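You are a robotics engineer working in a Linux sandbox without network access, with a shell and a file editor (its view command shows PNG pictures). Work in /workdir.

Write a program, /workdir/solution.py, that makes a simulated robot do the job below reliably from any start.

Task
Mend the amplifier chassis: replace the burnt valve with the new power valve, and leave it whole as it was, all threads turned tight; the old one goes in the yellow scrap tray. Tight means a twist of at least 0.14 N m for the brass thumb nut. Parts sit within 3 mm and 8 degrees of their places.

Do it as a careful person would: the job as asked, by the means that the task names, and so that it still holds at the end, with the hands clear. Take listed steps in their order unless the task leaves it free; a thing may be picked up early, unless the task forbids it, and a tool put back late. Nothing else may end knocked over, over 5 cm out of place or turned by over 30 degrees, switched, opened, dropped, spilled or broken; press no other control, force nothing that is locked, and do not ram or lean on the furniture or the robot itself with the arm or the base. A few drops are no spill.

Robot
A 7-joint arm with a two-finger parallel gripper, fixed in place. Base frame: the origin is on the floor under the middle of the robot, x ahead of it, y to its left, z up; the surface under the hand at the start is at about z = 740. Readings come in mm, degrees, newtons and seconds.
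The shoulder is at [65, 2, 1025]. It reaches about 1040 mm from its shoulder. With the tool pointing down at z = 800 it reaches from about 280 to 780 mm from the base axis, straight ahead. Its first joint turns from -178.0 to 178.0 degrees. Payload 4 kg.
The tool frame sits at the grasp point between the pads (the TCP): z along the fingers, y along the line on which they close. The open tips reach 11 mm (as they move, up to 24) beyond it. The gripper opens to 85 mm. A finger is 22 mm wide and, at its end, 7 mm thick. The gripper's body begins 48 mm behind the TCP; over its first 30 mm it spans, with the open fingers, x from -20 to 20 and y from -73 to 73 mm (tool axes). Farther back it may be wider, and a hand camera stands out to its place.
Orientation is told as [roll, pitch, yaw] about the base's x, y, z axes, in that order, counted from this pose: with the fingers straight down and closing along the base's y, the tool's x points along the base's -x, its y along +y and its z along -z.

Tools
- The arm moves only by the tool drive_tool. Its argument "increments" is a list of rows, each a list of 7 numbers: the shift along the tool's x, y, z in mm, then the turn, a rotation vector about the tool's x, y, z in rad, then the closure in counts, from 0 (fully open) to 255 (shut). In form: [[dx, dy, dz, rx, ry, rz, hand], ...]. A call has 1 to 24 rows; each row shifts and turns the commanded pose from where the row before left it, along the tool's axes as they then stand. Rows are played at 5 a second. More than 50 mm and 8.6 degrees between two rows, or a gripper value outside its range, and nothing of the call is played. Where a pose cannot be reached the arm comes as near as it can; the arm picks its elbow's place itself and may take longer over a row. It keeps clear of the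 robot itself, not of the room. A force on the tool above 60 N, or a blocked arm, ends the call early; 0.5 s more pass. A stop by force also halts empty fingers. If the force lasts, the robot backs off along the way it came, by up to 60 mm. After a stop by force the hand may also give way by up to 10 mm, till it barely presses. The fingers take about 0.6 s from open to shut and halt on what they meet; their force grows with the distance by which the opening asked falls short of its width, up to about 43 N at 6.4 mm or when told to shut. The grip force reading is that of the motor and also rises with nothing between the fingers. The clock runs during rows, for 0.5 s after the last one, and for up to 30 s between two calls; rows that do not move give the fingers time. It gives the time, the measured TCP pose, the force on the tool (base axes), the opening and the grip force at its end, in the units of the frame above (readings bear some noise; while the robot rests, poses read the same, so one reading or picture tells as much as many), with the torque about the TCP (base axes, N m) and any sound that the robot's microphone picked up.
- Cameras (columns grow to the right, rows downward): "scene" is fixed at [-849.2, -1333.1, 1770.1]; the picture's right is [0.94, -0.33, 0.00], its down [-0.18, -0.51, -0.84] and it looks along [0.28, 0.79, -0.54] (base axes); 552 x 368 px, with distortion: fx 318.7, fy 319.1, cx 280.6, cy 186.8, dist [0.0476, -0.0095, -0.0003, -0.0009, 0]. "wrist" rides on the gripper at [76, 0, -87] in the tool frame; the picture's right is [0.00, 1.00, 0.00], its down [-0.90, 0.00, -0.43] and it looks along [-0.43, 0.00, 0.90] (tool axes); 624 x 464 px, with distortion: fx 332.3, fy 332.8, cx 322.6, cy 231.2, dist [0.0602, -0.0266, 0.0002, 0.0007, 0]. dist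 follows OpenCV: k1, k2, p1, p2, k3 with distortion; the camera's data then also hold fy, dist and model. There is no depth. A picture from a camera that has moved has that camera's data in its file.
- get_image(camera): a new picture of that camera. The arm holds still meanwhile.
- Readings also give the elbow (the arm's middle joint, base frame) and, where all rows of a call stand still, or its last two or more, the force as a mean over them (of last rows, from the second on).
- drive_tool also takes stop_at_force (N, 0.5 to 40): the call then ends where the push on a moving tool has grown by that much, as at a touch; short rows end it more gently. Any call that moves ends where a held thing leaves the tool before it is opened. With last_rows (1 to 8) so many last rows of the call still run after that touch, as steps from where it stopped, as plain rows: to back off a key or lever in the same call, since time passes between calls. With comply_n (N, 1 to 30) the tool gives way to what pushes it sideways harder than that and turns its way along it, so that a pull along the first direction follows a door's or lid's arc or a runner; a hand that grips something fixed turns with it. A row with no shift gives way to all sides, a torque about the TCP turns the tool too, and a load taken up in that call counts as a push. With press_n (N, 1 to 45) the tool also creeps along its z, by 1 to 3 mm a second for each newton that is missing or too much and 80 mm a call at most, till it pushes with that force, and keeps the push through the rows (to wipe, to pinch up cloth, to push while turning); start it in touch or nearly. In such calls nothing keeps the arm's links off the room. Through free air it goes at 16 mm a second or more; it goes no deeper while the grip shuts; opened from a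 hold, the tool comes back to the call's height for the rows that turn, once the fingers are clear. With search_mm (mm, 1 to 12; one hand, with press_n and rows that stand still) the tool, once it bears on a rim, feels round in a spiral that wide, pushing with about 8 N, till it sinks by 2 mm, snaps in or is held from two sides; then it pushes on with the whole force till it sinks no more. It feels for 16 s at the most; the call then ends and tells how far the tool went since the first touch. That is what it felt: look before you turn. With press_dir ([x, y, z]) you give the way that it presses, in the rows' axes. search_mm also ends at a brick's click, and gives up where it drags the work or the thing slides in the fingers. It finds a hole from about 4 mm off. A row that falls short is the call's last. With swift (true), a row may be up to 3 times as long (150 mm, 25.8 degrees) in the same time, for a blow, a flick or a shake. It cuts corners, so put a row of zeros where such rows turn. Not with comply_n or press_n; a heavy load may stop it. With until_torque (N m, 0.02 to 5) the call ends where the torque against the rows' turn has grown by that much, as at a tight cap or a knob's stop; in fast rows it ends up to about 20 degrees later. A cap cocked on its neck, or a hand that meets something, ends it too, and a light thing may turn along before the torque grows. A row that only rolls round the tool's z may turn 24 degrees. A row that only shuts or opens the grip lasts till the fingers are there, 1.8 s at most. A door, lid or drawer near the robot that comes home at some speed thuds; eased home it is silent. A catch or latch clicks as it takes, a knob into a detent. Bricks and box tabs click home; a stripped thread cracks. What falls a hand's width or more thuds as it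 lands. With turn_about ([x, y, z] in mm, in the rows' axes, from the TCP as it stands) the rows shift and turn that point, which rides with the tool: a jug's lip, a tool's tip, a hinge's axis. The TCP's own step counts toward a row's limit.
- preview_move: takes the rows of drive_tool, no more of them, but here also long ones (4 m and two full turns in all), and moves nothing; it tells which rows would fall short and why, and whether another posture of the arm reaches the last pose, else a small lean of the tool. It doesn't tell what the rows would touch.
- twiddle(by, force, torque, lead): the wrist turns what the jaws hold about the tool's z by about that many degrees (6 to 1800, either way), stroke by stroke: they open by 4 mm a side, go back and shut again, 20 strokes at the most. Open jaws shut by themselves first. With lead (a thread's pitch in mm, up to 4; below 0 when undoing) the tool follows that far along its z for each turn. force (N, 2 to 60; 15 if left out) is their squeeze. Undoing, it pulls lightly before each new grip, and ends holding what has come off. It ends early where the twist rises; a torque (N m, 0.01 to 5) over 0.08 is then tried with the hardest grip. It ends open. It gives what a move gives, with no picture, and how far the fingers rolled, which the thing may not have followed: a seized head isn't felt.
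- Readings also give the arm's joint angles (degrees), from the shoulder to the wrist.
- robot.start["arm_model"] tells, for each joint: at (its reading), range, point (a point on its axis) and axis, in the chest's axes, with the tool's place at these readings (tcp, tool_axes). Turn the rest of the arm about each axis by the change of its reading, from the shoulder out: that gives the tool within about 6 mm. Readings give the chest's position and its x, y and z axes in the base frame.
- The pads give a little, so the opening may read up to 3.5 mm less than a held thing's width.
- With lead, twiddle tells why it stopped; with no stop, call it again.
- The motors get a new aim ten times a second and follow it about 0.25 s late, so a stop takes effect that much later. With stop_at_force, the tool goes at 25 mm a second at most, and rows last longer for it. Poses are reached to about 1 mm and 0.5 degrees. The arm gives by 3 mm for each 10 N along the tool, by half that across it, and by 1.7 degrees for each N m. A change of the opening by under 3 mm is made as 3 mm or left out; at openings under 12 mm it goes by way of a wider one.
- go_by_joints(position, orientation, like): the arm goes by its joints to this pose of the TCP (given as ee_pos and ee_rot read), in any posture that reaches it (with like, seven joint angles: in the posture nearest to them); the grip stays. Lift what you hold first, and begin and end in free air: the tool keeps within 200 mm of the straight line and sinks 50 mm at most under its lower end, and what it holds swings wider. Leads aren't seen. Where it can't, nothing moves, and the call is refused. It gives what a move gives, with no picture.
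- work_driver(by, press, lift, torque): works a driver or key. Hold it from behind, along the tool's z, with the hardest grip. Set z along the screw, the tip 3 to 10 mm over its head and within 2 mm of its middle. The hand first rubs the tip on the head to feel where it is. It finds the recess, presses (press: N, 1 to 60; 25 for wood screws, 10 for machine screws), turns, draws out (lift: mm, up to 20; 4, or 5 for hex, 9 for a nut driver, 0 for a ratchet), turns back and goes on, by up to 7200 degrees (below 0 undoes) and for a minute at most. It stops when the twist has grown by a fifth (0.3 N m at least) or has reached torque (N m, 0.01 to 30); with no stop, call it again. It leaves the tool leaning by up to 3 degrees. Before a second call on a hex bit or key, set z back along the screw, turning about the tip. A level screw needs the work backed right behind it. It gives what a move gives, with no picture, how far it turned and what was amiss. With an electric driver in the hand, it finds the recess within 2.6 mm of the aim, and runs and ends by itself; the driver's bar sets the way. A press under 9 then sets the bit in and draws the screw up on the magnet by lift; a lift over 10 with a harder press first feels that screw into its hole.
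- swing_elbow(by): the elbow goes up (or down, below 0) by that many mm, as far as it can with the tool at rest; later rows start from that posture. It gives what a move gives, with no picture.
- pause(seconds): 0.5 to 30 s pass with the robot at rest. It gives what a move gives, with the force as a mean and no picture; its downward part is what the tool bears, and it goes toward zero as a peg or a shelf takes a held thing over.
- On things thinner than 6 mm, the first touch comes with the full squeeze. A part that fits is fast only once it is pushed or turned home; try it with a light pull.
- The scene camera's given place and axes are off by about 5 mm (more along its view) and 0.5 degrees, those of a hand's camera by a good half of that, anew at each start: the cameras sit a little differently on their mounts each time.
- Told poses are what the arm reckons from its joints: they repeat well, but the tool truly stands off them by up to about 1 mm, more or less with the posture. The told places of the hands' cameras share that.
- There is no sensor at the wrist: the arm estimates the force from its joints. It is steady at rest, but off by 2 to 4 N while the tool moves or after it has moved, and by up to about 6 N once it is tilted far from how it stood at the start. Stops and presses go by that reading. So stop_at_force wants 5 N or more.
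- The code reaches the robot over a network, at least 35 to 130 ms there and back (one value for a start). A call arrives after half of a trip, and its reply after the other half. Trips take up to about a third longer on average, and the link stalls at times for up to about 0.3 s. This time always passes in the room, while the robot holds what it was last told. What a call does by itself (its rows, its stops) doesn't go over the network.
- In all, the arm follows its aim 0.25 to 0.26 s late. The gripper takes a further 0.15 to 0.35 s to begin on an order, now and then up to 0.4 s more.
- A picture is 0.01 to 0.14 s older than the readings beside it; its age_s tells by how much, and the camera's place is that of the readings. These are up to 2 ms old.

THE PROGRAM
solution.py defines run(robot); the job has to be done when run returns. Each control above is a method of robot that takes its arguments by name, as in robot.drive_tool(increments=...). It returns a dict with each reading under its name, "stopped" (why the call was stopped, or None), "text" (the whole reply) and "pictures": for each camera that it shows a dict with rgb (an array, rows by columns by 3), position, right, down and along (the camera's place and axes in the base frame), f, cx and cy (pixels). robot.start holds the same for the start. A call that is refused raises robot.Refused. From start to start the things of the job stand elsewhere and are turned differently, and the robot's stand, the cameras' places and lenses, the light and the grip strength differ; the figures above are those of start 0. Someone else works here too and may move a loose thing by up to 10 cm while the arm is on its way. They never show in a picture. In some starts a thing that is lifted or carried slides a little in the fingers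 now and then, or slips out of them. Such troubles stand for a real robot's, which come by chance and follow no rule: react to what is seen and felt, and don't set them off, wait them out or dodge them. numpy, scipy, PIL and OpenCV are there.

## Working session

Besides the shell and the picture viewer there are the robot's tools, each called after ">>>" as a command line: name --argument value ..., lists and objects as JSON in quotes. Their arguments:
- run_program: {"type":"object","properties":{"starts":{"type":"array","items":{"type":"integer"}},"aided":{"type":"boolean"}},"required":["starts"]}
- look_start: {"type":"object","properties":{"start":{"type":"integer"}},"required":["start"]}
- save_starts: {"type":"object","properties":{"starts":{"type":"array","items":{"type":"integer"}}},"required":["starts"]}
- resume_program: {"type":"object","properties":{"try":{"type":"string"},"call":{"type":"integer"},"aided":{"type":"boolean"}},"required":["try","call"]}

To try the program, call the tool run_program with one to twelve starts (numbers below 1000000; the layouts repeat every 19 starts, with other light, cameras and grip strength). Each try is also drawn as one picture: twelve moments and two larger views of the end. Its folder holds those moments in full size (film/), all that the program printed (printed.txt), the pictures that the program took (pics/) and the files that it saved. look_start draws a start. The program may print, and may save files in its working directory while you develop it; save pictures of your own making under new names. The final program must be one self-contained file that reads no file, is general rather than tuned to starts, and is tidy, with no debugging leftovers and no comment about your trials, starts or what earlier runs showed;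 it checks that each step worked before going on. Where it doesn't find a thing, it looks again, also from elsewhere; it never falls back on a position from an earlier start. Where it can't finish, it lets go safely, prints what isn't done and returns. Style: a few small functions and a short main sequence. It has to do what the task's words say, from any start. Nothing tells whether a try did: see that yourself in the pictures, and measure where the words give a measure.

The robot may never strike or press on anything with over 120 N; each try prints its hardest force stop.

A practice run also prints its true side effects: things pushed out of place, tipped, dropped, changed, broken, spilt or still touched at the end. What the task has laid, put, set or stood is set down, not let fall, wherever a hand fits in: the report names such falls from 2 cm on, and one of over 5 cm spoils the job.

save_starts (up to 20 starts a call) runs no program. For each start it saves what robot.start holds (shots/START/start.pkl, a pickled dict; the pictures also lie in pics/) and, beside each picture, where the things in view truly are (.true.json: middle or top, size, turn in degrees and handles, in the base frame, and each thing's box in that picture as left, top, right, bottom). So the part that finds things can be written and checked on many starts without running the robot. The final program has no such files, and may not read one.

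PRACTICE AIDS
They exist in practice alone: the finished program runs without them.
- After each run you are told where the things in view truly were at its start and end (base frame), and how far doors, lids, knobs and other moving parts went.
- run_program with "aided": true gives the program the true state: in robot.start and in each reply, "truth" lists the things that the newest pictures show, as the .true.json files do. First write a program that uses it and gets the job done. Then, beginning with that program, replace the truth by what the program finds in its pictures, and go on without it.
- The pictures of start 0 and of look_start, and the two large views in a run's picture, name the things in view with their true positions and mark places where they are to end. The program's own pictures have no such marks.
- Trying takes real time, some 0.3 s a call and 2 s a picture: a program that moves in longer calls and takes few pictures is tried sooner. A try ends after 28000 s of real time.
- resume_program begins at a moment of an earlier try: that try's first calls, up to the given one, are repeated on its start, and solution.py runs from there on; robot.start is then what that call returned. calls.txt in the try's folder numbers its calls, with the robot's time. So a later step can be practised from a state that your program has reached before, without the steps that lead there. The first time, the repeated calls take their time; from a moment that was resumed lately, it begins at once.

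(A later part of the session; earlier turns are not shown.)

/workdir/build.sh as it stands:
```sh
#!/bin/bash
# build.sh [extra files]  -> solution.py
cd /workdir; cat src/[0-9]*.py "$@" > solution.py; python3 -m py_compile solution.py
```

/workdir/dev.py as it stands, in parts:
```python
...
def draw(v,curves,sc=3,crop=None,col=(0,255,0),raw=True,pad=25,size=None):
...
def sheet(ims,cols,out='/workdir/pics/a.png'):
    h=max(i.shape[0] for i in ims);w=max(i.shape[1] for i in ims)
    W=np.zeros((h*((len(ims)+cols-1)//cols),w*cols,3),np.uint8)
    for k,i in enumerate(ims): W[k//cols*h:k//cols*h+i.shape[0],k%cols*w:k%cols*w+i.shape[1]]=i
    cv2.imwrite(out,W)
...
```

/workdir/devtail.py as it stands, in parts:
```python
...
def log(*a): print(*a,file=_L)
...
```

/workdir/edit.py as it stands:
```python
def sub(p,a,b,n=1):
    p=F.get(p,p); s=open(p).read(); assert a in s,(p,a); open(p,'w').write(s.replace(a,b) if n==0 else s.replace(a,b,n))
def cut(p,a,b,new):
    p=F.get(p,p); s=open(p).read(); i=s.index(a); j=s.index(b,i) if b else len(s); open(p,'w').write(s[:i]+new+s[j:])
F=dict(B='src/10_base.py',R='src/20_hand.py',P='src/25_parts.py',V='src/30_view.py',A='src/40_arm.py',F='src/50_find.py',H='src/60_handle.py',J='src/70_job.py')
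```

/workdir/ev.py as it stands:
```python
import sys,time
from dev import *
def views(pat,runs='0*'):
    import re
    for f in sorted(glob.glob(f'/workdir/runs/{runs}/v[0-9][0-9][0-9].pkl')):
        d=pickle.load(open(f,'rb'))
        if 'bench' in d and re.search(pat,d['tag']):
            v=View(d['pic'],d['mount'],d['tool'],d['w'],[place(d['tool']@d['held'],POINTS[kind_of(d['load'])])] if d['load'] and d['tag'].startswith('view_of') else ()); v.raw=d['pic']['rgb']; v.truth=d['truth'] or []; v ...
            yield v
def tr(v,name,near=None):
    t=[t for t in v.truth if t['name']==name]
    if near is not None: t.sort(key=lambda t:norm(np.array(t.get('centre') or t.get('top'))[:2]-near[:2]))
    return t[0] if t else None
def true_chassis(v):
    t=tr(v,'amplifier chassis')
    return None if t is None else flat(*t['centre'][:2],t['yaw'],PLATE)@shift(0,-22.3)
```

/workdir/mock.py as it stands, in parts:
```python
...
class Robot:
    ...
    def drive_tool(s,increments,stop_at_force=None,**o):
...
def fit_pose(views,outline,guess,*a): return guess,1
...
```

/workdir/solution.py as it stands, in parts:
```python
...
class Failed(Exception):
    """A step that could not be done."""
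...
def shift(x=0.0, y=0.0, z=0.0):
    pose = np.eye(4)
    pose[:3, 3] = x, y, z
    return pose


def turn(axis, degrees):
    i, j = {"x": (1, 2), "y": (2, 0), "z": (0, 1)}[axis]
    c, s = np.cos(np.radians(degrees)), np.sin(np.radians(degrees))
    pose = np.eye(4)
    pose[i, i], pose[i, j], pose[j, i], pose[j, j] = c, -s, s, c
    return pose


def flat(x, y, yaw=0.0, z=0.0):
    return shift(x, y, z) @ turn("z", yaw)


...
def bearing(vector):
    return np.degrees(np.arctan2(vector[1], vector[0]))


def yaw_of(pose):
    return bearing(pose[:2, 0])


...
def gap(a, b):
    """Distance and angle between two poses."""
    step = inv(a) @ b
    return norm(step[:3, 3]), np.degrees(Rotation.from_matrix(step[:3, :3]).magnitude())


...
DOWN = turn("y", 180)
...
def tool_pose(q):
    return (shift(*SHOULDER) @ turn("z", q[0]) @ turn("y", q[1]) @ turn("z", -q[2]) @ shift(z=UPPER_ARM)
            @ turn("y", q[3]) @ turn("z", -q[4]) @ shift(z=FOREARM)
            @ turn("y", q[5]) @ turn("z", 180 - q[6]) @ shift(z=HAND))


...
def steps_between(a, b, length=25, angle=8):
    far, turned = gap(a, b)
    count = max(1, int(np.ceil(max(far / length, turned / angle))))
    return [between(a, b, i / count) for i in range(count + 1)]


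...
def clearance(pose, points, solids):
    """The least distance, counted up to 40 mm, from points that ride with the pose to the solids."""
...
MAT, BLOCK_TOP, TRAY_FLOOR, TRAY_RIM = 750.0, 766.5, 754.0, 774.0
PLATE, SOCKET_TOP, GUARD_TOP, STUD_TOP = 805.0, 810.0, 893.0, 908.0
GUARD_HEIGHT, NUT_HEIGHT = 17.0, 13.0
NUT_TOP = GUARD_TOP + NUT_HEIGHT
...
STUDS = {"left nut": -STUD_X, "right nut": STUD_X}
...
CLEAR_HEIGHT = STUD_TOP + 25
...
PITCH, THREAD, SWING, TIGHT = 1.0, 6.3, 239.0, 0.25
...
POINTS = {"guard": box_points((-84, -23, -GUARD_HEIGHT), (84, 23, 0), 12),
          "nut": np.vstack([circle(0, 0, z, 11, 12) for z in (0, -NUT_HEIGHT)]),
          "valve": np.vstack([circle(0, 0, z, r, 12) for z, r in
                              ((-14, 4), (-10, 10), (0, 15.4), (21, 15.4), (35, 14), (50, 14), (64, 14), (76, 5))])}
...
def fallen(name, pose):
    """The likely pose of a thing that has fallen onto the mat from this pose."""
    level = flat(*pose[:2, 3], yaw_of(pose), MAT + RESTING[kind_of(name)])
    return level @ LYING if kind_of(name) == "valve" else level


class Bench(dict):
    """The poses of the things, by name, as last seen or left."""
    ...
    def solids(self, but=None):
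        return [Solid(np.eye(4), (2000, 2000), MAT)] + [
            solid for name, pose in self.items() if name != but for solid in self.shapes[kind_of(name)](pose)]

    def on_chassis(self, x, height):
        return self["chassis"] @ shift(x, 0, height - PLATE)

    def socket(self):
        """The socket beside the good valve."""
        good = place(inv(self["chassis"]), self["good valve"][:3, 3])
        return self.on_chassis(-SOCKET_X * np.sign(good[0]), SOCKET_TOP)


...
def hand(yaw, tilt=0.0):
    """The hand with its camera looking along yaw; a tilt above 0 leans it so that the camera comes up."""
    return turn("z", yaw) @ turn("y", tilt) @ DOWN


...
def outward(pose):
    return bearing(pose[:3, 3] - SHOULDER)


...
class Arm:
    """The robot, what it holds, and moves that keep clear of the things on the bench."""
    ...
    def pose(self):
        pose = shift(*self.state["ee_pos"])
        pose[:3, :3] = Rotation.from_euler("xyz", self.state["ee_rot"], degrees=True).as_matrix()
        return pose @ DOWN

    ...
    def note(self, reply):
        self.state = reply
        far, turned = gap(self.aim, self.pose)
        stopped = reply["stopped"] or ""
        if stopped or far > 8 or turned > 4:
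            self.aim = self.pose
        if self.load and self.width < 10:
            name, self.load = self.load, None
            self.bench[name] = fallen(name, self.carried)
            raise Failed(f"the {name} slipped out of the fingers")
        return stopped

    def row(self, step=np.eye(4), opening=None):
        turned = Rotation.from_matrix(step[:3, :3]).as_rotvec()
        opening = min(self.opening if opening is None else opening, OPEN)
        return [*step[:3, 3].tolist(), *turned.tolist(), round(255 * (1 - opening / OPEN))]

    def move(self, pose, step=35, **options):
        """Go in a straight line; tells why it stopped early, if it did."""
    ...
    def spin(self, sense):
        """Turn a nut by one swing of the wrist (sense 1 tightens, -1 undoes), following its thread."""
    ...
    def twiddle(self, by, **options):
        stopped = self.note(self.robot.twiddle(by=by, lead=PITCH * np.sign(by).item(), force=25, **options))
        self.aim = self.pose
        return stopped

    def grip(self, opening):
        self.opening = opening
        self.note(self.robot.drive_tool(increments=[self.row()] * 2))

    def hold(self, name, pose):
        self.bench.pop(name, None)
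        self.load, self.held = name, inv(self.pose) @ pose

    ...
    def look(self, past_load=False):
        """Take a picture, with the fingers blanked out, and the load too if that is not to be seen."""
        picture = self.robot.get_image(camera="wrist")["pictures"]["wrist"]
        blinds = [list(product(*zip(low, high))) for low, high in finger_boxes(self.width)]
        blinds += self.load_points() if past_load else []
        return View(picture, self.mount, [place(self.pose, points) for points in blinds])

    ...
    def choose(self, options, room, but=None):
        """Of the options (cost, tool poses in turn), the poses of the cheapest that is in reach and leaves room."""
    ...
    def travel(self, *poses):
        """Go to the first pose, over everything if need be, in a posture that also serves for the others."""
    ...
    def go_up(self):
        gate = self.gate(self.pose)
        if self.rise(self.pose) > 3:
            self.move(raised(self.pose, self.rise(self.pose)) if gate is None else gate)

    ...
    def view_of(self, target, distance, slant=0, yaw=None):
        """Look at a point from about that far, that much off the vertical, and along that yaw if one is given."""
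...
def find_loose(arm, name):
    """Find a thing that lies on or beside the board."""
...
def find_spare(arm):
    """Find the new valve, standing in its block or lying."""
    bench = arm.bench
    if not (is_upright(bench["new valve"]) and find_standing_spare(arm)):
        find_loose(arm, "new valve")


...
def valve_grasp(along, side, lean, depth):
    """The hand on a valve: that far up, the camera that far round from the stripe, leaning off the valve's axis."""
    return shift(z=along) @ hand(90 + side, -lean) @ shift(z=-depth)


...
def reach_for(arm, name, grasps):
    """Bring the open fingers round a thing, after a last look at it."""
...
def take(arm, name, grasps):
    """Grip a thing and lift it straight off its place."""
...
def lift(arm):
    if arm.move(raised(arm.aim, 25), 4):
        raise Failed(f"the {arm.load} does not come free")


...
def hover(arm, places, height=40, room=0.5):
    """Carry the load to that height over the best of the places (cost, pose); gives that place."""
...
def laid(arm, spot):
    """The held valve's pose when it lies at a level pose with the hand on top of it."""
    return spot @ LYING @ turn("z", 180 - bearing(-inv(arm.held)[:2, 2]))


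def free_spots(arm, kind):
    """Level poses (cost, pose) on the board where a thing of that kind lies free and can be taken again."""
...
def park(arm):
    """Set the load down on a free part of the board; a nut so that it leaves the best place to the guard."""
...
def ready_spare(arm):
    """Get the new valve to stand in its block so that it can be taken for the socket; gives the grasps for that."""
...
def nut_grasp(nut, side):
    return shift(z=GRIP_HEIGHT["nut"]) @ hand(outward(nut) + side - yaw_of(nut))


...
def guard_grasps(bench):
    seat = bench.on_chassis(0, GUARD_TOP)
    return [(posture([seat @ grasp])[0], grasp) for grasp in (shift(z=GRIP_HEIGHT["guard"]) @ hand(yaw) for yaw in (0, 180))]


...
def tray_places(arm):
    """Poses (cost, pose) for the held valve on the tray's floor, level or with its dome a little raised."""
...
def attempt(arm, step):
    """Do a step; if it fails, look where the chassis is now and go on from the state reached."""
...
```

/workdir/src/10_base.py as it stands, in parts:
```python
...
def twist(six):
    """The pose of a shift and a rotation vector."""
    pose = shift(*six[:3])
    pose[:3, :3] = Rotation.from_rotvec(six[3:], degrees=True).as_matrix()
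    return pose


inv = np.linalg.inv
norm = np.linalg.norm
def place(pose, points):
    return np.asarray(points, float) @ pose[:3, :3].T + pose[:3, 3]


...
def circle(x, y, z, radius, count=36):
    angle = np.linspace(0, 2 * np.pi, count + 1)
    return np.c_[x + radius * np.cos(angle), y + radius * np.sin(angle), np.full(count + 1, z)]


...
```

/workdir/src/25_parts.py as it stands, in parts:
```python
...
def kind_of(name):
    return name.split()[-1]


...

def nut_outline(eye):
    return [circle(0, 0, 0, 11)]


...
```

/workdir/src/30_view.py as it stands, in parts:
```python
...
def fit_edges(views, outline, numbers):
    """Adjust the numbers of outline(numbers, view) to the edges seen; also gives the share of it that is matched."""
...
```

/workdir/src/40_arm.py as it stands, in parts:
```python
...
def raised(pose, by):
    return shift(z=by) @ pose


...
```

View /workdir/pics/a.png

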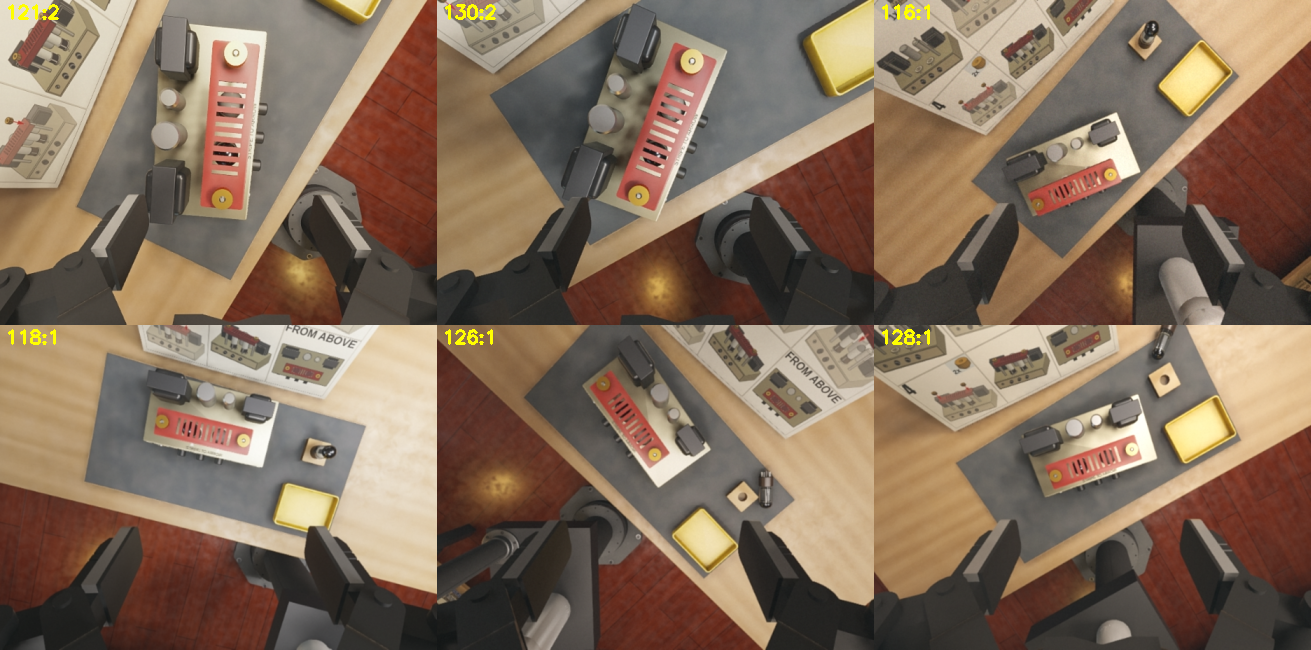

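```bash
cd /workdir && cat > e_held.py <<'E'
from ev import *
import sys
pat=sys.argv[2] if len(sys.argv)>2 else 'valve'
for v in views('^check_load',sys.argv[1]):
    d=v.d; name=d['load']
    if pat not in name: continue
    g=d['tool']@d['held']; k=kind_of(name)
    outline={'guard':guard_outline,'nut':nut_outline,'valve':partial(valve_outline,burnt=name=='burnt valve')}[k]
    lee={'guard':(3, 1, 2, 1, 1, 1),'nut':(.7,.7,4,0,0,0),'valve':(2, 2, 3, 1.5, 1.5, 0)}[k]
    mid={'guard':-8.5,'nut':-6.5,'valve':31}[k]
    ts=[t for t in v.truth if k in t['name'] and 'centre' in t and (k!='valve' or 'guard' not in t['name'])]
    t=min(ts,key=lambda t:norm(np.array(t['centre'])-place(g,(0,0,mid))))
    out=[]
    t0=time.time()
    for s in (0,6,12,18,24):
        def curves(n,view,gg=raised(g,-s),ax=np.diag(lee)[np.flatnonzero(lee)]):
            p=gg@twist(n@ax); return [place(p,c) for c in outline(place(inv(p),view.camera[:3,3]))]
        n,q=fit_edges([v],curves,np.zeros(np.count_nonzero(lee))); p=raised(g,-s)@twist(n@np.diag(lee)[np.flatnonzero(lee)])
        out.append('%.2f/%.1f'%(q,norm(place(p,(0,0,mid))-t['centre'])))
    print(v.id[9:],d['tag'].split('<')[1][:8],name[:5],'off',np.array(t['centre'])-place(g,(0,0,mid)),'w',d['w'],' '.join(out),'%.1fs'%(time.time()-t0))
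E
python3 e_held.py '020*' valve | awk '{k=$1; sub(/:.*/,"",k); c[k$2]++; if (c[k$2]<=3 || k=="128") print}' | cut -c1-150 | head -70
```

```text
116:017 scrap_bu burnt off [ 1.    0.46 -0.38] w 28.1 0.80/0.7 0.45/4.1 0.34/13.2 0.36/18.6 0.34/22.0 1.0s
116:026 check_st new v off [-0.65  0.85  0.01] w 27.1 0.87/1.4 0.79/3.2 0.49/13.1 0.36/19.0 0.42/29.3 1.0s
116:027 check_st new v off [0.09 2.56 0.99] w 27.1 0.85/2.8 0.84/3.2 0.35/16.0 0.34/17.3 0.39/30.0 1.0s
116:028 check_st new v off [-0.31  1.43  0.75] w 27.1 0.87/1.8 0.79/4.6 0.30/15.3 0.40/19.1 0.44/27.9 1.1s
116:032 plug_in new v off [-0.22  2.78  1.95] w 27.1 0.79/2.7 0.59/5.9 0.43/15.2 0.37/18.7 0.53/27.0 1.1s
118:015 scrap_bu burnt off [-0.19  0.62 -0.3 ] w 28.0 0.86/1.1 0.54/4.9 0.31/14.2 0.41/19.1 0.42/24.2 1.0s
118:022 check_st new v off [-0.66  0.03  0.61] w 27.5 0.90/1.7 0.90/3.4 0.48/13.3 0.43/18.5 0.34/28.1 1.0s
118:023 check_st new v off [0.15 1.47 0.81] w 27.5 0.87/1.7 0.81/3.8 0.36/14.7 0.37/17.9 0.40/27.3 0.6s
118:024 check_st new v off [-1.14  1.55  1.06] w 27.5 0.82/2.5 0.81/4.1 0.41/14.2 0.42/23.1 0.38/27.2 0.8s
118:028 plug_in new v off [-0.58  2.22  1.99] w 27.5 0.85/3.8 0.84/4.0 0.48/13.8 0.31/19.3 0.51/27.2 0.6s
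119:014 check_st new v off [ 0.22  1.11 -2.43] w 26.8 0.71/2.9 0.88/2.5 0.40/11.3 0.29/17.6 0.12/25.9 0.7s
119:015 stand_in new v off [ 2.26  1.93 -1.78] w 26.8 0.69/8.4 0.39/11.7 0.36/9.9 0.25/16.6 0.13/24.1 0.7s
119:020 check_st new v off [0.17 0.86 0.59] w 27.6 0.81/2.3 0.76/2.7 0.37/12.8 0.39/17.5 0.38/26.8 0.8s
119:021 stand_in new v off [-0.84  0.59 -0.25] w 27.6 0.85/2.1 0.75/6.4 0.46/12.5 0.36/19.4 0.43/24.9 0.7s
119:030 scrap_bu burnt off [-0.7   0.28 -0.22] w 28.0 0.94/1.7 0.94/1.6 0.29/14.7 0.36/17.7 0.16/22.3 0.6s
119:036 check_st new v off [-0.99  1.45  1.  ] w 27.2 0.90/3.5 0.79/4.8 0.33/13.8 0.35/21.3 0.35/26.6 0.7s
119:042 plug_in new v off [-2.39  0.58  1.43] w 27.2 0.90/2.4 0.79/3.5 0.36/14.4 0.38/24.8 0.50/27.0 0.9s
121:015 scrap_bu burnt off [-2.29  0.54  0.2 ] w 28.1 0.92/2.4 0.46/4.8 0.36/14.5 0.43/19.3 0.49/24.6 0.9s
121:022 check_st new v off [-2.8   1.27  1.2 ] w 28.1 0.96/3.1 0.31/8.1 0.42/13.0 0.33/17.9 0.19/27.0 0.9s
121:023 check_st new v off [-2.7   0.43  0.34] w 28.1 0.96/2.7 0.19/8.6 0.36/11.9 0.37/19.6 0.32/24.6 0.9s
121:024 check_st new v off [-2.41  1.09  0.19] w 28.1 0.96/2.3 0.25/9.1 0.37/11.5 0.28/19.7 0.44/24.1 0.9s
121:028 plug_in new v off [-2.2   1.01  0.67] w 28.1 0.91/3.1 0.42/7.3 0.37/12.6 0.33/17.4 0.40/23.3 0.9s
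123:012 check_st new v off [ 0.57 -1.31 -0.55] w 27.2 0.88/2.1 0.28/4.9 0.27/15.0 0.12/15.6 0.19/24.0 0.9s
123:013 stand_in new v off [-1.73  1.35  1.09] w 27.2 0.90/2.4 0.37/9.7 0.22/16.5 0.34/20.7 0.19/24.7 0.9s
123:018 check_st new v off [-0.98  0.54  0.69] w 28.2 0.76/2.3 0.40/6.6 0.31/16.6 0.36/17.3 0.35/29.9 0.9s
123:019 stand_in new v off [ 0.87 -1.1   0.5 ] w 28.2 0.91/2.6 0.91/2.8 0.37/13.7 0.43/20.3 0.39/28.1 1.0s
123:027 scrap_bu burnt off [-2.21  1.15 -0.6 ] w 28.2 0.74/1.6 0.45/5.6 0.34/12.8 0.41/20.1 0.38/24.7 1.0s
123:036 check_st new v off [-0.37 -0.47  0.2 ] w 27.5 0.93/1.6 0.93/1.9 0.39/13.0 0.49/19.8 0.31/27.6 0.6s
123:042 plug_in new v off [-1.67 -1.8   1.54] w 27.2 0.88/2.8 0.90/3.4 0.36/13.8 0.45/23.6 0.31/28.4 0.6s
124:015 scrap_bu burnt off [-0.36  0.25 -0.48] w 28.1 0.85/0.9 0.50/7.2 0.31/13.5 0.28/17.1 0.45/25.5 0.7s
124:020 check_st new v off [-1.14 -0.47  1.09] w 27.6 0.97/2.3 0.94/2.5 0.43/13.4 0.43/22.9 0.38/29.8 0.9s
124:021 check_st new v off [-1.14 -1.44  1.43] w 27.1 0.97/2.0 0.94/2.3 0.39/14.3 0.45/23.4 0.41/29.6 0.8s
124:022 check_st new v off [-0.94 -1.98  0.6 ] w 27.1 0.96/1.2 0.60/4.7 0.48/12.8 0.41/20.6 0.35/27.3 0.9s
124:034 stand_in new v off [-2.52 -2.06  1.26] w 27.1 0.93/3.7 0.93/3.9 0.36/13.3 0.32/19.6 0.40/27.9 1.0s
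124:046 stand_in new v off [-1.57 -1.36  1.43] w 27.1 0.96/2.4 0.93/2.7 0.33/14.2 0.46/23.4 0.51/26.1 1.0s
124:051 plug_in new v off [-1.82 -2.27  1.69] w 27.6 0.90/3.0 0.90/3.3 0.52/13.4 0.25/19.2 0.46/28.3 1.1s
125:014 check_st new v off [ 0.06  0.04 -1.03] w 27.4 0.76/1.2 0.81/0.8 0.34/9.9 0.14/17.1 0.29/25.7 1.0s
125:015 stand_in new v off [-1.35 -0.74 -2.55] w 26.6 0.90/1.1 0.88/0.6 0.46/10.9 0.26/17.6 0.26/25.1 0.9s
125:020 check_st new v off [0.3  0.48 1.31] w 27.7 0.93/1.6 0.62/5.5 0.38/19.3 0.37/19.7 0.39/27.2 1.0s
125:021 stand_in new v off [-0.39  1.29  0.17] w 27.7 0.91/1.6 0.68/5.3 0.52/19.1 0.39/20.0 0.37/27.8 1.0s
125:029 scrap_bu burnt off [ 0.03 -1.19 -0.  ] w 28.1 0.90/1.4 0.39/3.8 0.27/14.6 0.43/19.9 0.45/20.8 1.0s
125:040 check_st new v off [-0.57  0.13  0.02] w 28.1 0.82/1.5 0.39/8.2 0.31/11.2 0.25/16.8 0.36/26.2 1.0s
125:046 plug_in new v off [-0.54 -1.98  0.25] w 28.1 0.87/1.6 0.29/11.1 0.45/9.3 0.38/18.3 0.37/24.0 1.0s
126:012 check_st new v off [-0.36 -0.48 -0.12] w 27.1 0.88/1.2 0.88/1.3 0.33/10.8 0.40/21.2 0.35/26.2 1.0s
126:013 stand_in new v off [-0.11 -0.28  0.39] w 27.1 0.85/0.7 0.87/1.2 0.39/11.3 0.36/21.2 0.32/27.0 1.0s
126:025 scrap_bu burnt off [ 0.72 -1.44  0.32] w 28.1 0.77/1.5 0.45/6.7 0.40/12.5 0.35/20.3 0.26/25.4 0.9s
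126:034 check_st new v off [-0.28 -0.49  0.19] w 27.1 0.90/2.3 0.42/5.8 0.27/14.3 0.44/20.7 0.44/29.4 0.9s
126:035 check_st new v off [-2.32 -0.51  0.94] w 27.1 0.81/2.1 0.84/3.4 0.47/12.9 0.40/21.3 0.44/28.5 0.9s
126:041 plug_in new v off [-3.13 -1.02  1.31] w 27.6 0.82/2.1 0.82/2.1 0.49/13.6 0.28/17.6 0.46/26.1 0.9s
128:012 check_st new v off [-0.44 -0.04 -2.61] w 27.2 0.77/9.4 0.87/2.5 0.43/9.7 0.33/17.9 0.30/18.1 0.9s
128:013 stand_in new v off [-0.85 -1.09  0.4 ] w 27.2 0.81/1.2 0.32/7.7 0.24/13.2 0.39/18.7 0.22/28.4 0.9s
128:018 check_st new v off [ -1.54  -1.29 -14.11] w 26.8 0.34/13.0 0.89/1.9 0.91/2.5 0.91/3.0 0.46/13.0 0.9s
128:019 stand_in new v off [ -4.2   -1.98 -14.31] w 26.8 0.46/11.6 0.51/7.5 0.91/2.4 0.93/2.7 0.93/3.2 0.9s
128:025 check_st new v off [ -1.46   2.75 -14.63] w 26.8 0.36/14.5 0.40/7.5 0.86/2.2 0.91/2.6 0.88/3.1 0.9s
128:027 check_st new v off [ -1.23   3.42 -24.4 ] w 25.2 0.58/23.9 0.58/21.7 0.42/11.9 0.39/6.3 0.91/1.2 0.9s
128:028 stand_in new v off [ -0.47   6.94 -22.04] w 25.2 0.68/22.8 0.51/20.7 0.42/12.7 0.53/7.4 0.97/3.0 0.9s
129:012 check_st new v off [-1.12  0.34 -0.65] w 27.6 0.70/3.8 0.83/4.9 0.34/10.6 0.27/19.3 0.12/25.6 0.9s
129:013 stand_in new v off [-0.89  1.55  0.92] w 27.6 0.84/1.7 0.38/7.7 0.24/13.2 0.33/19.4 0.31/27.0 0.9s
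129:021 scrap_bu burnt off [-2.46  0.44 -0.6 ] w 28.0 0.94/2.5 0.44/5.7 0.40/13.5 0.42/18.0 0.40/22.5 0.9s
129:026 check_st new v off [-0.87  0.55  0.07] w 28.0 0.96/1.8 0.36/6.8 0.39/11.6 0.30/19.0 0.44/26.3 0.9s
129:027 check_st new v off [-2.07 -0.07  0.48] w 28.0 0.96/1.9 0.36/8.8 0.33/12.6 0.28/18.0 0.37/23.7 0.9s
129:032 plug_in new v off [-1.52  1.11  0.4 ] w 28.0 0.94/2.1 0.49/8.2 0.46/11.6 0.37/18.5 0.36/27.1 0.9s
130:014 check_st new v off [ 1.05 -0.21 -1.23] w 27.7 0.93/1.5 0.91/1.6 0.38/11.5 0.23/18.4 0.34/24.1 0.9s
130:015 stand_in new v off [-0.35  1.58  0.39] w 27.7 0.94/1.6 0.93/1.7 0.34/13.0 0.31/18.9 0.25/28.9 0.9s
130:020 check_st new v off [0.87 1.31 0.7 ] w 27.7 0.97/1.7 0.84/4.0 0.48/17.9 0.40/20.5 0.39/30.0 0.9s
130:021 stand_in new v off [0.02 0.39 0.6 ] w 27.7 0.97/1.6 0.63/6.0 0.43/15.3 0.40/19.4 0.53/27.5 0.9s
130:029 scrap_bu burnt off [-0.5   0.23 -0.4 ] w 28.1 0.85/1.8 0.45/5.1 0.29/13.8 0.43/17.0 0.43/20.3 0.9s
130:034 check_st new v off [-0.96  0.83  1.72] w 28.1 0.94/2.2 0.40/9.2 0.39/12.2 0.25/19.7 0.30/30.0 0.9s
130:040 plug_in new v off [-1.46  0.23  1.71] w 28.1 0.88/1.6 0.43/8.1 0.26/15.5 0.29/19.4 0.39/31.3 0.9s
132:015 check_st new v off [-1.22 -0.78 -3.14] w 27.3 0.86/3.5 0.86/3.5 0.39/9.9 0.20/13.9 0.21/18.8 0.7s
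```

```bash
cd /workdir && python3 e_held.py '020*' guard | cut -c1-150; sed -i 's/^def nut_outline(eye):/def nut_outline(eye):/; s/    return \[circle(0, 0, 0, 11)\]/    return [circle(0, 0, 0, 11), circle(0, 0, 0, 3.3, 12)]/' src/25_parts.py; python3 e_held.py '020*' nut | cut -c1-150
```

```text
116:040 fit_guar guard off [ 1.    0.58 -0.  ] w 46.1 0.96/1.6 0.41/3.9 0.42/10.9 0.37/14.6 0.44/24.7 1.4s
118:037 fit_guar guard off [-0.78  0.03  0.3 ] w 46.1 0.95/0.4 0.91/0.4 0.28/9.7 0.29/15.0 0.40/21.5 1.1s
119:047 fit_guar guard off [ 1.35 -0.55 -0.6 ] w 46.0 0.98/0.9 0.32/8.2 0.36/11.9 0.38/18.8 0.53/26.4 1.1s
121:033 fit_guar guard off [-0.94  1.12 -6.1 ] w 46.0 0.45/3.8 0.98/1.7 0.97/1.7 0.33/9.4 0.36/17.0 1.1s
123:047 fit_guar guard off [-1.37  0.28  0.1 ] w 46.1 0.91/1.4 0.94/1.4 0.32/10.1 0.29/14.7 0.43/22.2 1.1s
126:046 fit_guar guard off [-0.96 -0.03  0.8 ] w 46.0 0.95/1.3 0.40/4.3 0.35/9.6 0.34/16.6 0.42/24.3 1.1s
129:037 fit_guar guard off [ 0.41 -0.39  0.2 ] w 46.0 1.00/1.5 0.29/7.7 0.32/11.6 0.32/18.0 0.41/25.2 1.2s
130:048 fit_guar guard off [0.97 0.22 1.  ] w 45.9 0.95/0.8 0.56/2.2 0.38/10.2 0.39/15.5 0.43/23.4 1.1s
132:046 fit_guar guard off [-1.97 -1.37  0.7 ] w 45.9 0.81/1.6 0.35/6.9 0.39/9.5 0.35/14.8 0.46/22.7 1.1s
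116:043 fit_nut left  off [ 0.04 -0.37  0.8 ] w 21.6 0.94/1.1 0.22/9.5 0.38/8.1 0.26/20.5 0.26/20.9 0.3s
116:046 fit_nut right off [0.78 0.25 2.4 ] w 20.4 1.00/1.7 0.26/10.5 0.30/11.1 0.21/18.5 0.29/29.7 0.3s
118:040 fit_nut left  off [ 0.09  1.31 -0.4 ] w 22.1 0.88/3.2 0.91/3.4 0.37/10.3 0.23/21.5 0.27/22.6 0.3s
118:042 fit_nut left  off [ 0.01  0.56 -0.5 ] w 22.1 0.88/2.7 0.91/3.1 0.34/10.1 0.13/19.7 0.23/22.5 0.2s
118:044 fit_nut left  off [-0.33  0.26  0.2 ] w 22.1 0.91/3.0 0.91/3.2 0.35/10.2 0.21/22.4 0.21/23.0 0.2s
118:046 fit_nut left  off [-0.46  0.86  0.2 ] w 22.1 0.91/3.4 0.91/3.7 0.35/10.5 0.23/22.3 0.21/23.0 0.2s
119:050 fit_nut left  off [ 0.3  -0.37 -0.3 ] w 21.2 1.00/1.1 0.31/7.2 0.41/7.6 0.26/20.1 0.25/20.5 0.2s
119:053 fit_nut right off [-0.6  -0.42  0.8 ] w 20.4 1.00/2.0 0.27/9.8 0.40/8.3 0.24/16.7 0.31/21.0 0.2s
119:055 fit_nut right off [0.47 0.49 0.5 ] w 20.4 1.00/1.5 0.40/7.5 0.40/7.8 0.29/12.7 0.29/24.7 0.2s
119:057 fit_nut right off [-0.47  0.02  0.3 ] w 20.4 1.00/1.7 0.20/9.4 0.40/7.9 0.24/16.1 0.26/20.9 0.3s
119:059 fit_nut right off [-0.33  0.2   0.3 ] w 20.4 1.00/1.6 0.40/7.1 0.40/7.4 0.22/19.4 0.25/20.2 0.2s
121:036 fit_nut left  off [-0.12  0.43 -0.8 ] w 21.6 1.00/2.3 1.00/2.3 0.38/8.7 0.38/9.4 0.24/22.2 0.4s
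121:038 fit_nut left  off [0.03 0.02 0.7 ] w 20.4 1.00/2.1 0.25/10.5 0.25/11.1 0.18/20.7 0.24/21.6 0.2s
123:050 fit_nut left  off [-0.82 -0.46  0.6 ] w 20.5 0.97/2.1 0.43/8.3 0.45/8.8 0.29/21.9 0.34/22.4 0.2s
123:053 fit_nut right off [-0.08 -0.08  0.5 ] w 22.1 1.00/1.3 0.39/7.1 0.39/7.6 0.32/19.9 0.32/20.9 0.2s
126:049 fit_nut left  off [-0.85 -0.93 -0.2 ] w 22.1 0.81/1.8 0.34/8.2 0.33/8.7 0.24/21.1 0.24/22.1 0.2s
126:053 fit_nut left  off [-0.81 -0.74  0.8 ] w 20.5 0.70/1.5 0.37/8.0 0.39/8.5 0.19/19.8 0.23/31.3 0.3s
126:055 fit_nut left  off [-0.51 -0.19  0.7 ] w 20.5 0.80/1.6 0.40/8.3 0.39/9.2 0.18/19.5 0.21/32.2 0.4s
126:059 fit_nut left  off [ 0.11 -0.12  0.6 ] w 20.5 0.80/0.5 0.25/8.8 0.37/7.9 0.15/18.5 0.33/31.2 0.4s
129:040 fit_nut left  off [-0.07  0.9  -0.  ] w 20.4 0.87/0.8 0.35/8.1 0.35/8.7 0.23/18.8 0.27/29.5 0.4s
129:042 fit_nut left  off [-0.49  0.62  0.6 ] w 20.4 0.90/1.2 0.33/8.3 0.33/8.8 0.21/18.7 0.30/28.8 0.4s
129:044 fit_nut left  off [-1.    1.14  0.3 ] w 20.4 0.90/2.1 0.33/9.5 0.33/9.9 0.24/20.5 0.20/29.6 0.4s
129:046 fit_nut left  off [-0.48  1.25  0.3 ] w 20.4 0.90/1.7 0.32/8.7 0.35/9.1 0.24/19.2 0.29/30.4 0.4s
130:051 fit_nut left  off [ 0.57 -0.76  0.3 ] w 22.1 0.94/1.0 0.52/8.2 0.45/8.6 0.21/21.0 0.30/28.7 0.4s
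130:054 fit_nut right off [ 0.76 -0.05  0.4 ] w 22.1 0.97/1.4 0.47/8.8 0.48/9.0 0.28/20.4 0.33/21.8 0.4s
132:049 fit_nut left  off [-0.59 -0.42  1.1 ] w 21.1 1.00/1.2 0.47/8.2 0.48/8.4 0.24/21.4 0.24/22.1 0.4s
132:052 fit_nut right off [-0.42  0.05  0.1 ] w 20.5 1.00/1.1 0.43/7.9 0.40/8.4 0.29/12.9 0.29/22.7 0.4s
132:054 fit_nut right off [-0.2 -0.2 -0. ] w 20.5 0.93/1.0 0.43/7.9 0.43/8.3 0.28/17.5 0.21/18.3 0.4s
132:056 fit_nut right off [ 0.22 -0.59  0.5 ] w 20.5 1.00/0.6 0.43/8.0 0.43/8.4 0.26/12.9 0.29/19.9 0.4s
132:058 fit_nut right off [-0.25 -0.01 -0.1 ] w 20.5 0.97/0.7 0.43/8.0 0.45/8.4 0.31/13.7 0.29/19.5 0.4s
```

```bash
cd /workdir && cat > t38.py <<'E'
from ev import *
ims=[];last=None
for v in views('^check_load<fit_nut','020*'):
    d=v.d; g=d['tool']@d['held']
    out=[]
    for ol in ([circle(0,0,0,11),circle(0,0,0,3.3,12)],[circle(0,0,0,11)],[circle(0,0,0,3.3,12)]):
        p,q=fit_pose([v],lambda e:ol,g,(.7,.7,4,0,0,0))
        out.append('%s %.2f'%(place(inv(d['tool']),p[:3,3])-d['held'][:3,3],q))
    if v.id[:12]!=last:
        print(v.id[9:],d['held'][:3,3],*out); last=v.id[:12]
        ims.append(draw(v,[place(g,c) for c in nut_outline(0)],size=300,pad=22))
sheet(ims,5)
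E
python3 t38.py
```

```text
116:043 [-0.22  0.33 13.4 ] [-0.74 -0.41  0.11] 0.94 [-0.54 -0.01  0.11] 0.84 [-0.15 -0.41 -0.64] 1.00
118:040 [ 0.37  0.15 13.4 ] [-0.53  1.12  2.6 ] 0.88 [-0.4   0.35  2.06] 0.63 [0.12 1.04 1.45] 0.92
119:050 [ 0.47 -0.01 13.1 ] [-0.74  1.11  0.82] 1.00 [-0.64  1.08  0.72] 1.00 [-0.09  0.99 -0.01] 1.00
121:036 [-0.25 -0.46 13.1 ] [-0.71  1.33  1.95] 1.00 [-0.6   1.13  1.76] 1.00 [-0.03  1.23  0.9 ] 1.00
123:050 [-0.33  0.42 12.8 ] [-0.78  0.24  0.53] 0.97 [-0.68  0.42  0.38] 0.94 [-0.18  0.18 -0.31] 1.00
126:049 [-0.23  0.44 12.4 ] [-0.35  0.08  1.09] 0.84 [-0.14  0.15  0.97] 0.79 [0.03 0.07 0.22] 0.83
129:040 [ 0.01 -0.35 13.1 ] [-0.22  0.48  0.13] 0.87 [-0.35  0.19  0.31] 0.88 [ 0.08  0.46 -0.48] 0.92
130:051 [-0.19  0.17 13.7 ] [-0.64  0.49  0.71] 0.94 [-0.48  0.43  0.79] 0.84 [-0.05  0.43 -0.1 ] 1.00
132:049 [ 0.01 -0.08 13.1 ] [-0.61  0.5  -0.3 ] 1.00 [-0.49  0.45 -0.47] 1.00 [-0.18  0.41 -0.74] 1.00
```

View /workdir/pics/a.png

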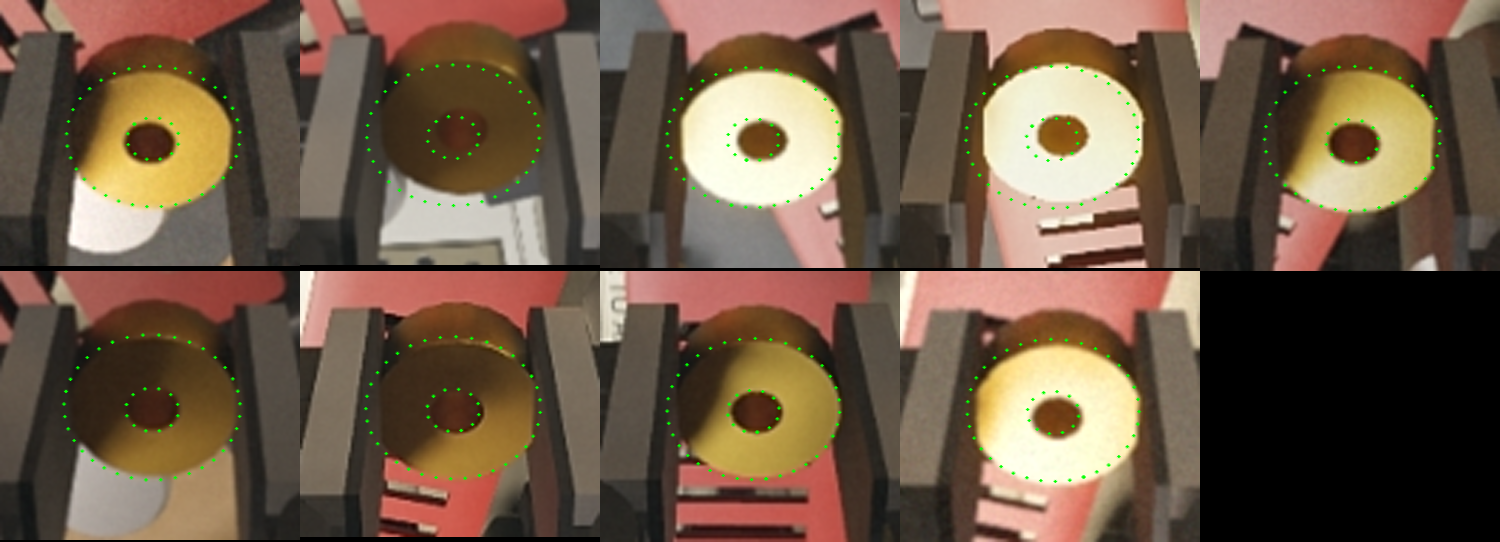

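```bash
cd /workdir && cp -r src src_v2 && grep -h "left the" runs/020*/log.txt | sed -e 's/.*q \[[^]]*\]//' | cut -c1-260 | head; cat > ed1.py <<'E'
from edit import *
sub('P','[circle(0, 0, 0, 11), circle(0, 0, 0, 3.3, 12)]','[circle(0, 0, 0, 10.8), circle(0, 0, 0, 3.2, 12)]')
sub('A','if self.load and self.width < 10:','if self.load and ("left the tool" in stopped or self.width < 10):')
E
python3 ed1.py; cat > dev_drop.py <<'E'


# ---- experiment: drop things on their way and record how they land
import random as _rnd
FUSE=[None]
class Dropped(Exception): pass
_move,_bj=Arm.move,Arm.by_joints
def _let_fall(self,rows):
    name=self.load; pose=self.carried; self.load=None
    self.note(self.robot.drive_tool(increments=rows))
    self.aim=self.pose; FUSE[0]=None; self.bench[name]=fallen(name,self.pose@self.held)
    log('DROP',name,'from',place(inv(self.bench['chassis']),(self.pose@self.held)[:3,3]).round())
    self.grip(0)
    raise Dropped(name)
def _move2(self,pose,step=35,**o):
    if not self.load or FUSE[0] is None: return _move(self,pose,step,**o)
    way=steps_between(self.aim,pose,step); rows=[]
    for k,(a,b) in enumerate(zip(way,way[1:])):
        FUSE[0]-=max(gap(a@self.held,b@self.held)[0],gap(a,b)[1])
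        if FUSE[0]<=0 and k<20:
            self.opening0=self.opening
            rows=[self.row(inv(c)@d) for c,d in zip(way[:k],way[1:k+1])]; self.opening=self.width+9
            rows+=[self.row(inv(c)@d) for c,d in zip(way[k:k+2],way[k+1:k+3])]+[self.row()]*2
            _let_fall(self,rows)
    return _move(self,pose,step,**o)
def _bj2(self,pose,q,splits=2):
    if not self.load or FUSE[0] is None or splits==0: return _bj(self,pose,q,splits)
    far=max(gap(self.carried,pose@self.held)[0],gap(self.pose,pose)[1])
    if FUSE[0]<far:
        qq=self.joints+(q-self.joints)*max(FUSE[0],0)/far; FUSE[0]=None
        _bj(self,tool_pose(qq),qq); self.opening=self.width+9; _let_fall(self,[self.row()]*3)
    FUSE[0]-=far
    return _bj(self,pose,q,splits)
Arm.move,Arm.by_joints=_move2,_bj2
TN={'nut':'brass thumb nut','guard':'red valve guard','new valve':'power valve','burnt valve':'burnt valve'}
def true_of(arm,name):
    ts=[t for t in _T[0] or [] if t['name']==TN.get(name,TN.get(kind_of(name)))]
    others=[p for n,p in arm.bench.items() if n!=name and kind_of(n)==kind_of(name) and 'burnt' not in n and 'burnt' not in name]
    ts=[t for t in ts if all(norm(np.array(t['centre'])[:2]-p[:2,3])>9 for p in others)]
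    return min(ts,key=lambda t:norm(np.array(t['centre'])[:2]-arm.bench[name][:2,3])) if ts else None
def record(arm,name):
    arm.grip(40); last=arm.bench.pop(name)
    arm.move(raised(arm.pose,30))
    for k,(target,dist) in enumerate(((last[:3,3],400),(arm.bench['board'][:3,3],560))):
        arm.bench.pop(name,None); arm.view_of(target,dist); arm.bench[name]=last; t=true_of(arm,name)
        if t: break
    if t is None: log('LANDED',name,'not seen'); return None
    c=np.array(t['centre'],float)
    log('LANDED',name,'chassis',place(inv(arm.bench['chassis']),c).round(),'board',place(inv(arm.bench['board']),c).round(),'tilt',t['tilt'],'z',t['foot_top_z'],'yaw',t['yaw'],'view',_N[0])
    arm.bench[name]=fallen(name,flat(*c[:2],t['yaw'])); arm.bench[name][2,3]+=c[2]-(MAT+{'nut':6.5,'guard':8.5,'valve':15}[kind_of(name)])
    d={'nut':180,'guard':280,'valve':220}[kind_of(name)]
    with suppress(Failed):
        arm.view_of(c,d); arm.view_of(c,d,30)
    return t
def carry_and_drop(arm,name,places):
    target=min(places,key=lambda o:o[0])[1]; c=arm.carried
    L=max(0,CLEAR_HEIGHT+15-c[2,3])+norm(c[:2,3]-target[:2,3])+max(0,CLEAR_HEIGHT+15-target[2,3]-30)
    FUSE[0]=_rnd.uniform(0,L)
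    try:
        hover(arm,places,30); FUSE[0]=0; arm.move(raised(arm.aim,-4))
    except Dropped: return record(arm,name)
    finally: FUSE[0]=None
def drag_test(arm,name):
    b=arm.bench; find_loose(arm,name); t0=true_of(arm,name); thing=b[name]; arm.grip(0)
    top=place(thing,(0,0,40))+(0,0,14) if kind_of(name)=='valve' else thing[:3,3]
    across=bearing(thing[:2,2])+90 if kind_of(name)=='valve' else yaw_of(thing)+90
    opts=[]
    for a in (0,180,45,135,225,315):
        d=40*np.array([np.cos(np.radians(across+a)),np.sin(np.radians(across+a)),0])
        room=clearance(shift(*d)@thing,POINTS[kind_of(name)],b.solids(name)[1:])
        if room<3 or place(inv(b['board']),top+d)[1]<-110: continue
        for y in (0,180):
            p=shift(*top)@shift(z=24.4)@hand(across+y)
            opts.append((a%180/20,[raised(p,20),p,shift(*d)@p]))
    poses=arm.choose(opts,2,name)
    if poses is None: return log('DRAG none')
    arm.travel(*poses); arm.move(raised(poses[1],-4),2,stop_at_force=6)
    d=poses[2][:3,3]-poses[1][:3,3]; f=_rnd.choice((5,10))
    arm.move(shift(*d)@arm.pose,4,press_n=f); arm.aim=arm.pose
    arm.move(raised(arm.pose,30),10); arm.view_of(top+d,220); t1=true_of(arm,name)
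    log('DRAG',name,'N',f,'asked',d.round(),'got',t1 and np.array(t1['centre'])-t0['centre'],t1 and (t0['yaw'],t1['yaw'],t1['tilt']))
    b[name]=shift(*d)@thing
def _spin(self,sense):
    roll,lead=turn("z",sense*SWING/10),shift(z=sense*PITCH*SWING/360)
    self.note(self.robot.drive_tool(increments=[self.row(step,0) for step in [np.eye(4)]+[roll]*10])) if False else None
    r=self.robot.drive_tool(increments=[self.row(step,0) for step in [np.eye(4)]+[roll]*10]); log('   SPIN torque',r['torque'],r['contact_force'],r['gripper_width'],r['grip_force'],r['ee_rot'])
    self.aim=self.aim@lead
    self.note(self.robot.drive_tool(increments=[self.row(step) for step in [np.eye(4),lead]+[inv(roll)]*10]))
Arm.spin=_spin
def spots(arm,kind):
    return [(c,laid(arm,s) if kind=='valve' else s) for c,s in free_spots(arm,kind)]
def flat_on_mat(t,kind): return t and t['foot_top_z'][0]<752 and t['foot_top_z'][0]>748 and (t['tilt']<5 if kind!='valve' else abs(t['tilt']-90)<5)
def run(robot):
    _rnd.seed(str(robot.start['ee_pos'])+str(robot.start['pictures']['wrist']['f']))
    arm=Arm(robot,Bench()); b=arm.bench; attempt(arm,survey); find_spare(arm); find_loose(arm,'tray')
    def guarded(f,*a):
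        try: f(*a)
        except Failed as e:
            log('FAILED',f.__name__,a,e); FUSE[0]=None
            if arm.load:
                with suppress(Failed): park(arm)
    def nut(name):
        reach_for(arm,name,[(0,nut_grasp(b[name],60))])
        while b[name][2,3]<NUT_TOP+THREAD-PITCH:
            arm.spin(-1); b[name]=raised(b[name],PITCH*SWING/360)
        arm.look(); log('NUT after spins',true_of(arm,name))
        if not any("come off" in arm.twiddle(-720) for _ in range(7)): raise Failed('stuck')
        arm.opening=0; arm.hold(name,arm.pose@inv(shift(z=NUT_HEIGHT)@DOWN)); lift(arm)
        t=carry_and_drop(arm,name,spots(arm,'nut'))
        for k in range(2):
            if not flat_on_mat(t,'nut'): return
            find_loose(arm,name); take(arm,name,[(0,nut_grasp(b[name],side)) for side in range(-180,180,15)])
            stud=b.on_chassis(STUDS[name],NUT_TOP+THREAD)
            t=carry_and_drop(arm,name,[(0,flat(*stud[:2,3],yaw_of(hand(outward(stud)-60)@arm.held),stud[2,3]))])
        if flat_on_mat(t,'nut') and name=='left nut': drag_test(arm,name)
    def guard():
        take(arm,'guard',guard_grasps(b)); t=carry_and_drop(arm,'guard',spots(arm,'guard'))
        for k in range(3):
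            if not flat_on_mat(t,'guard'): return
            if k==0: drag_test(arm,'guard')
            find_loose(arm,'guard'); take(arm,'guard',guard_grasps(b))
            t=carry_and_drop(arm,'guard',[(0,b.on_chassis(0,GUARD_TOP))])
    def burnt():
        take(arm,"burnt valve",[(abs(side)/60+(45-lean)/5,valve_grasp(along,side,lean,15)) for side in range(-180,180,10) for lean in (25,35,45) for along in (52,56)])
        t=carry_and_drop(arm,'burnt valve',list(tray_places(arm)))
        if flat_on_mat(t,'valve'): drag_test(arm,'burnt valve')
    def new():
        take(arm,'new valve',ready_spare(arm)); carry_and_drop(arm,'new valve',[(0,b.socket())])
    for name in STUDS: guarded(nut,name)
    guarded(guard); guarded(burnt); guarded(new)
    arm.go_up()
E
./build.sh devtail.py dev_drop.py && python3 - <<'E'
import re
s=open('/workdir/solution.py').read()
exec(s.split('# ---- development logging')[0]); print('ok')
E
```

```text
 heard: thud | stopped in row 7: the held thing left the tool; the commanded pose is now the measured one
 heard: thud | stopped in row 3: the held thing left the tool; the commanded pose is now the measured one
 stopped in row 5: the held thing left the tool; the commanded pose is now the measured one
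 the tool went since the first touch: [2.5, 4.1, 8.0] | stopped in row 8: the held thing left the tool; the commanded pose is now the measured one
ok
```

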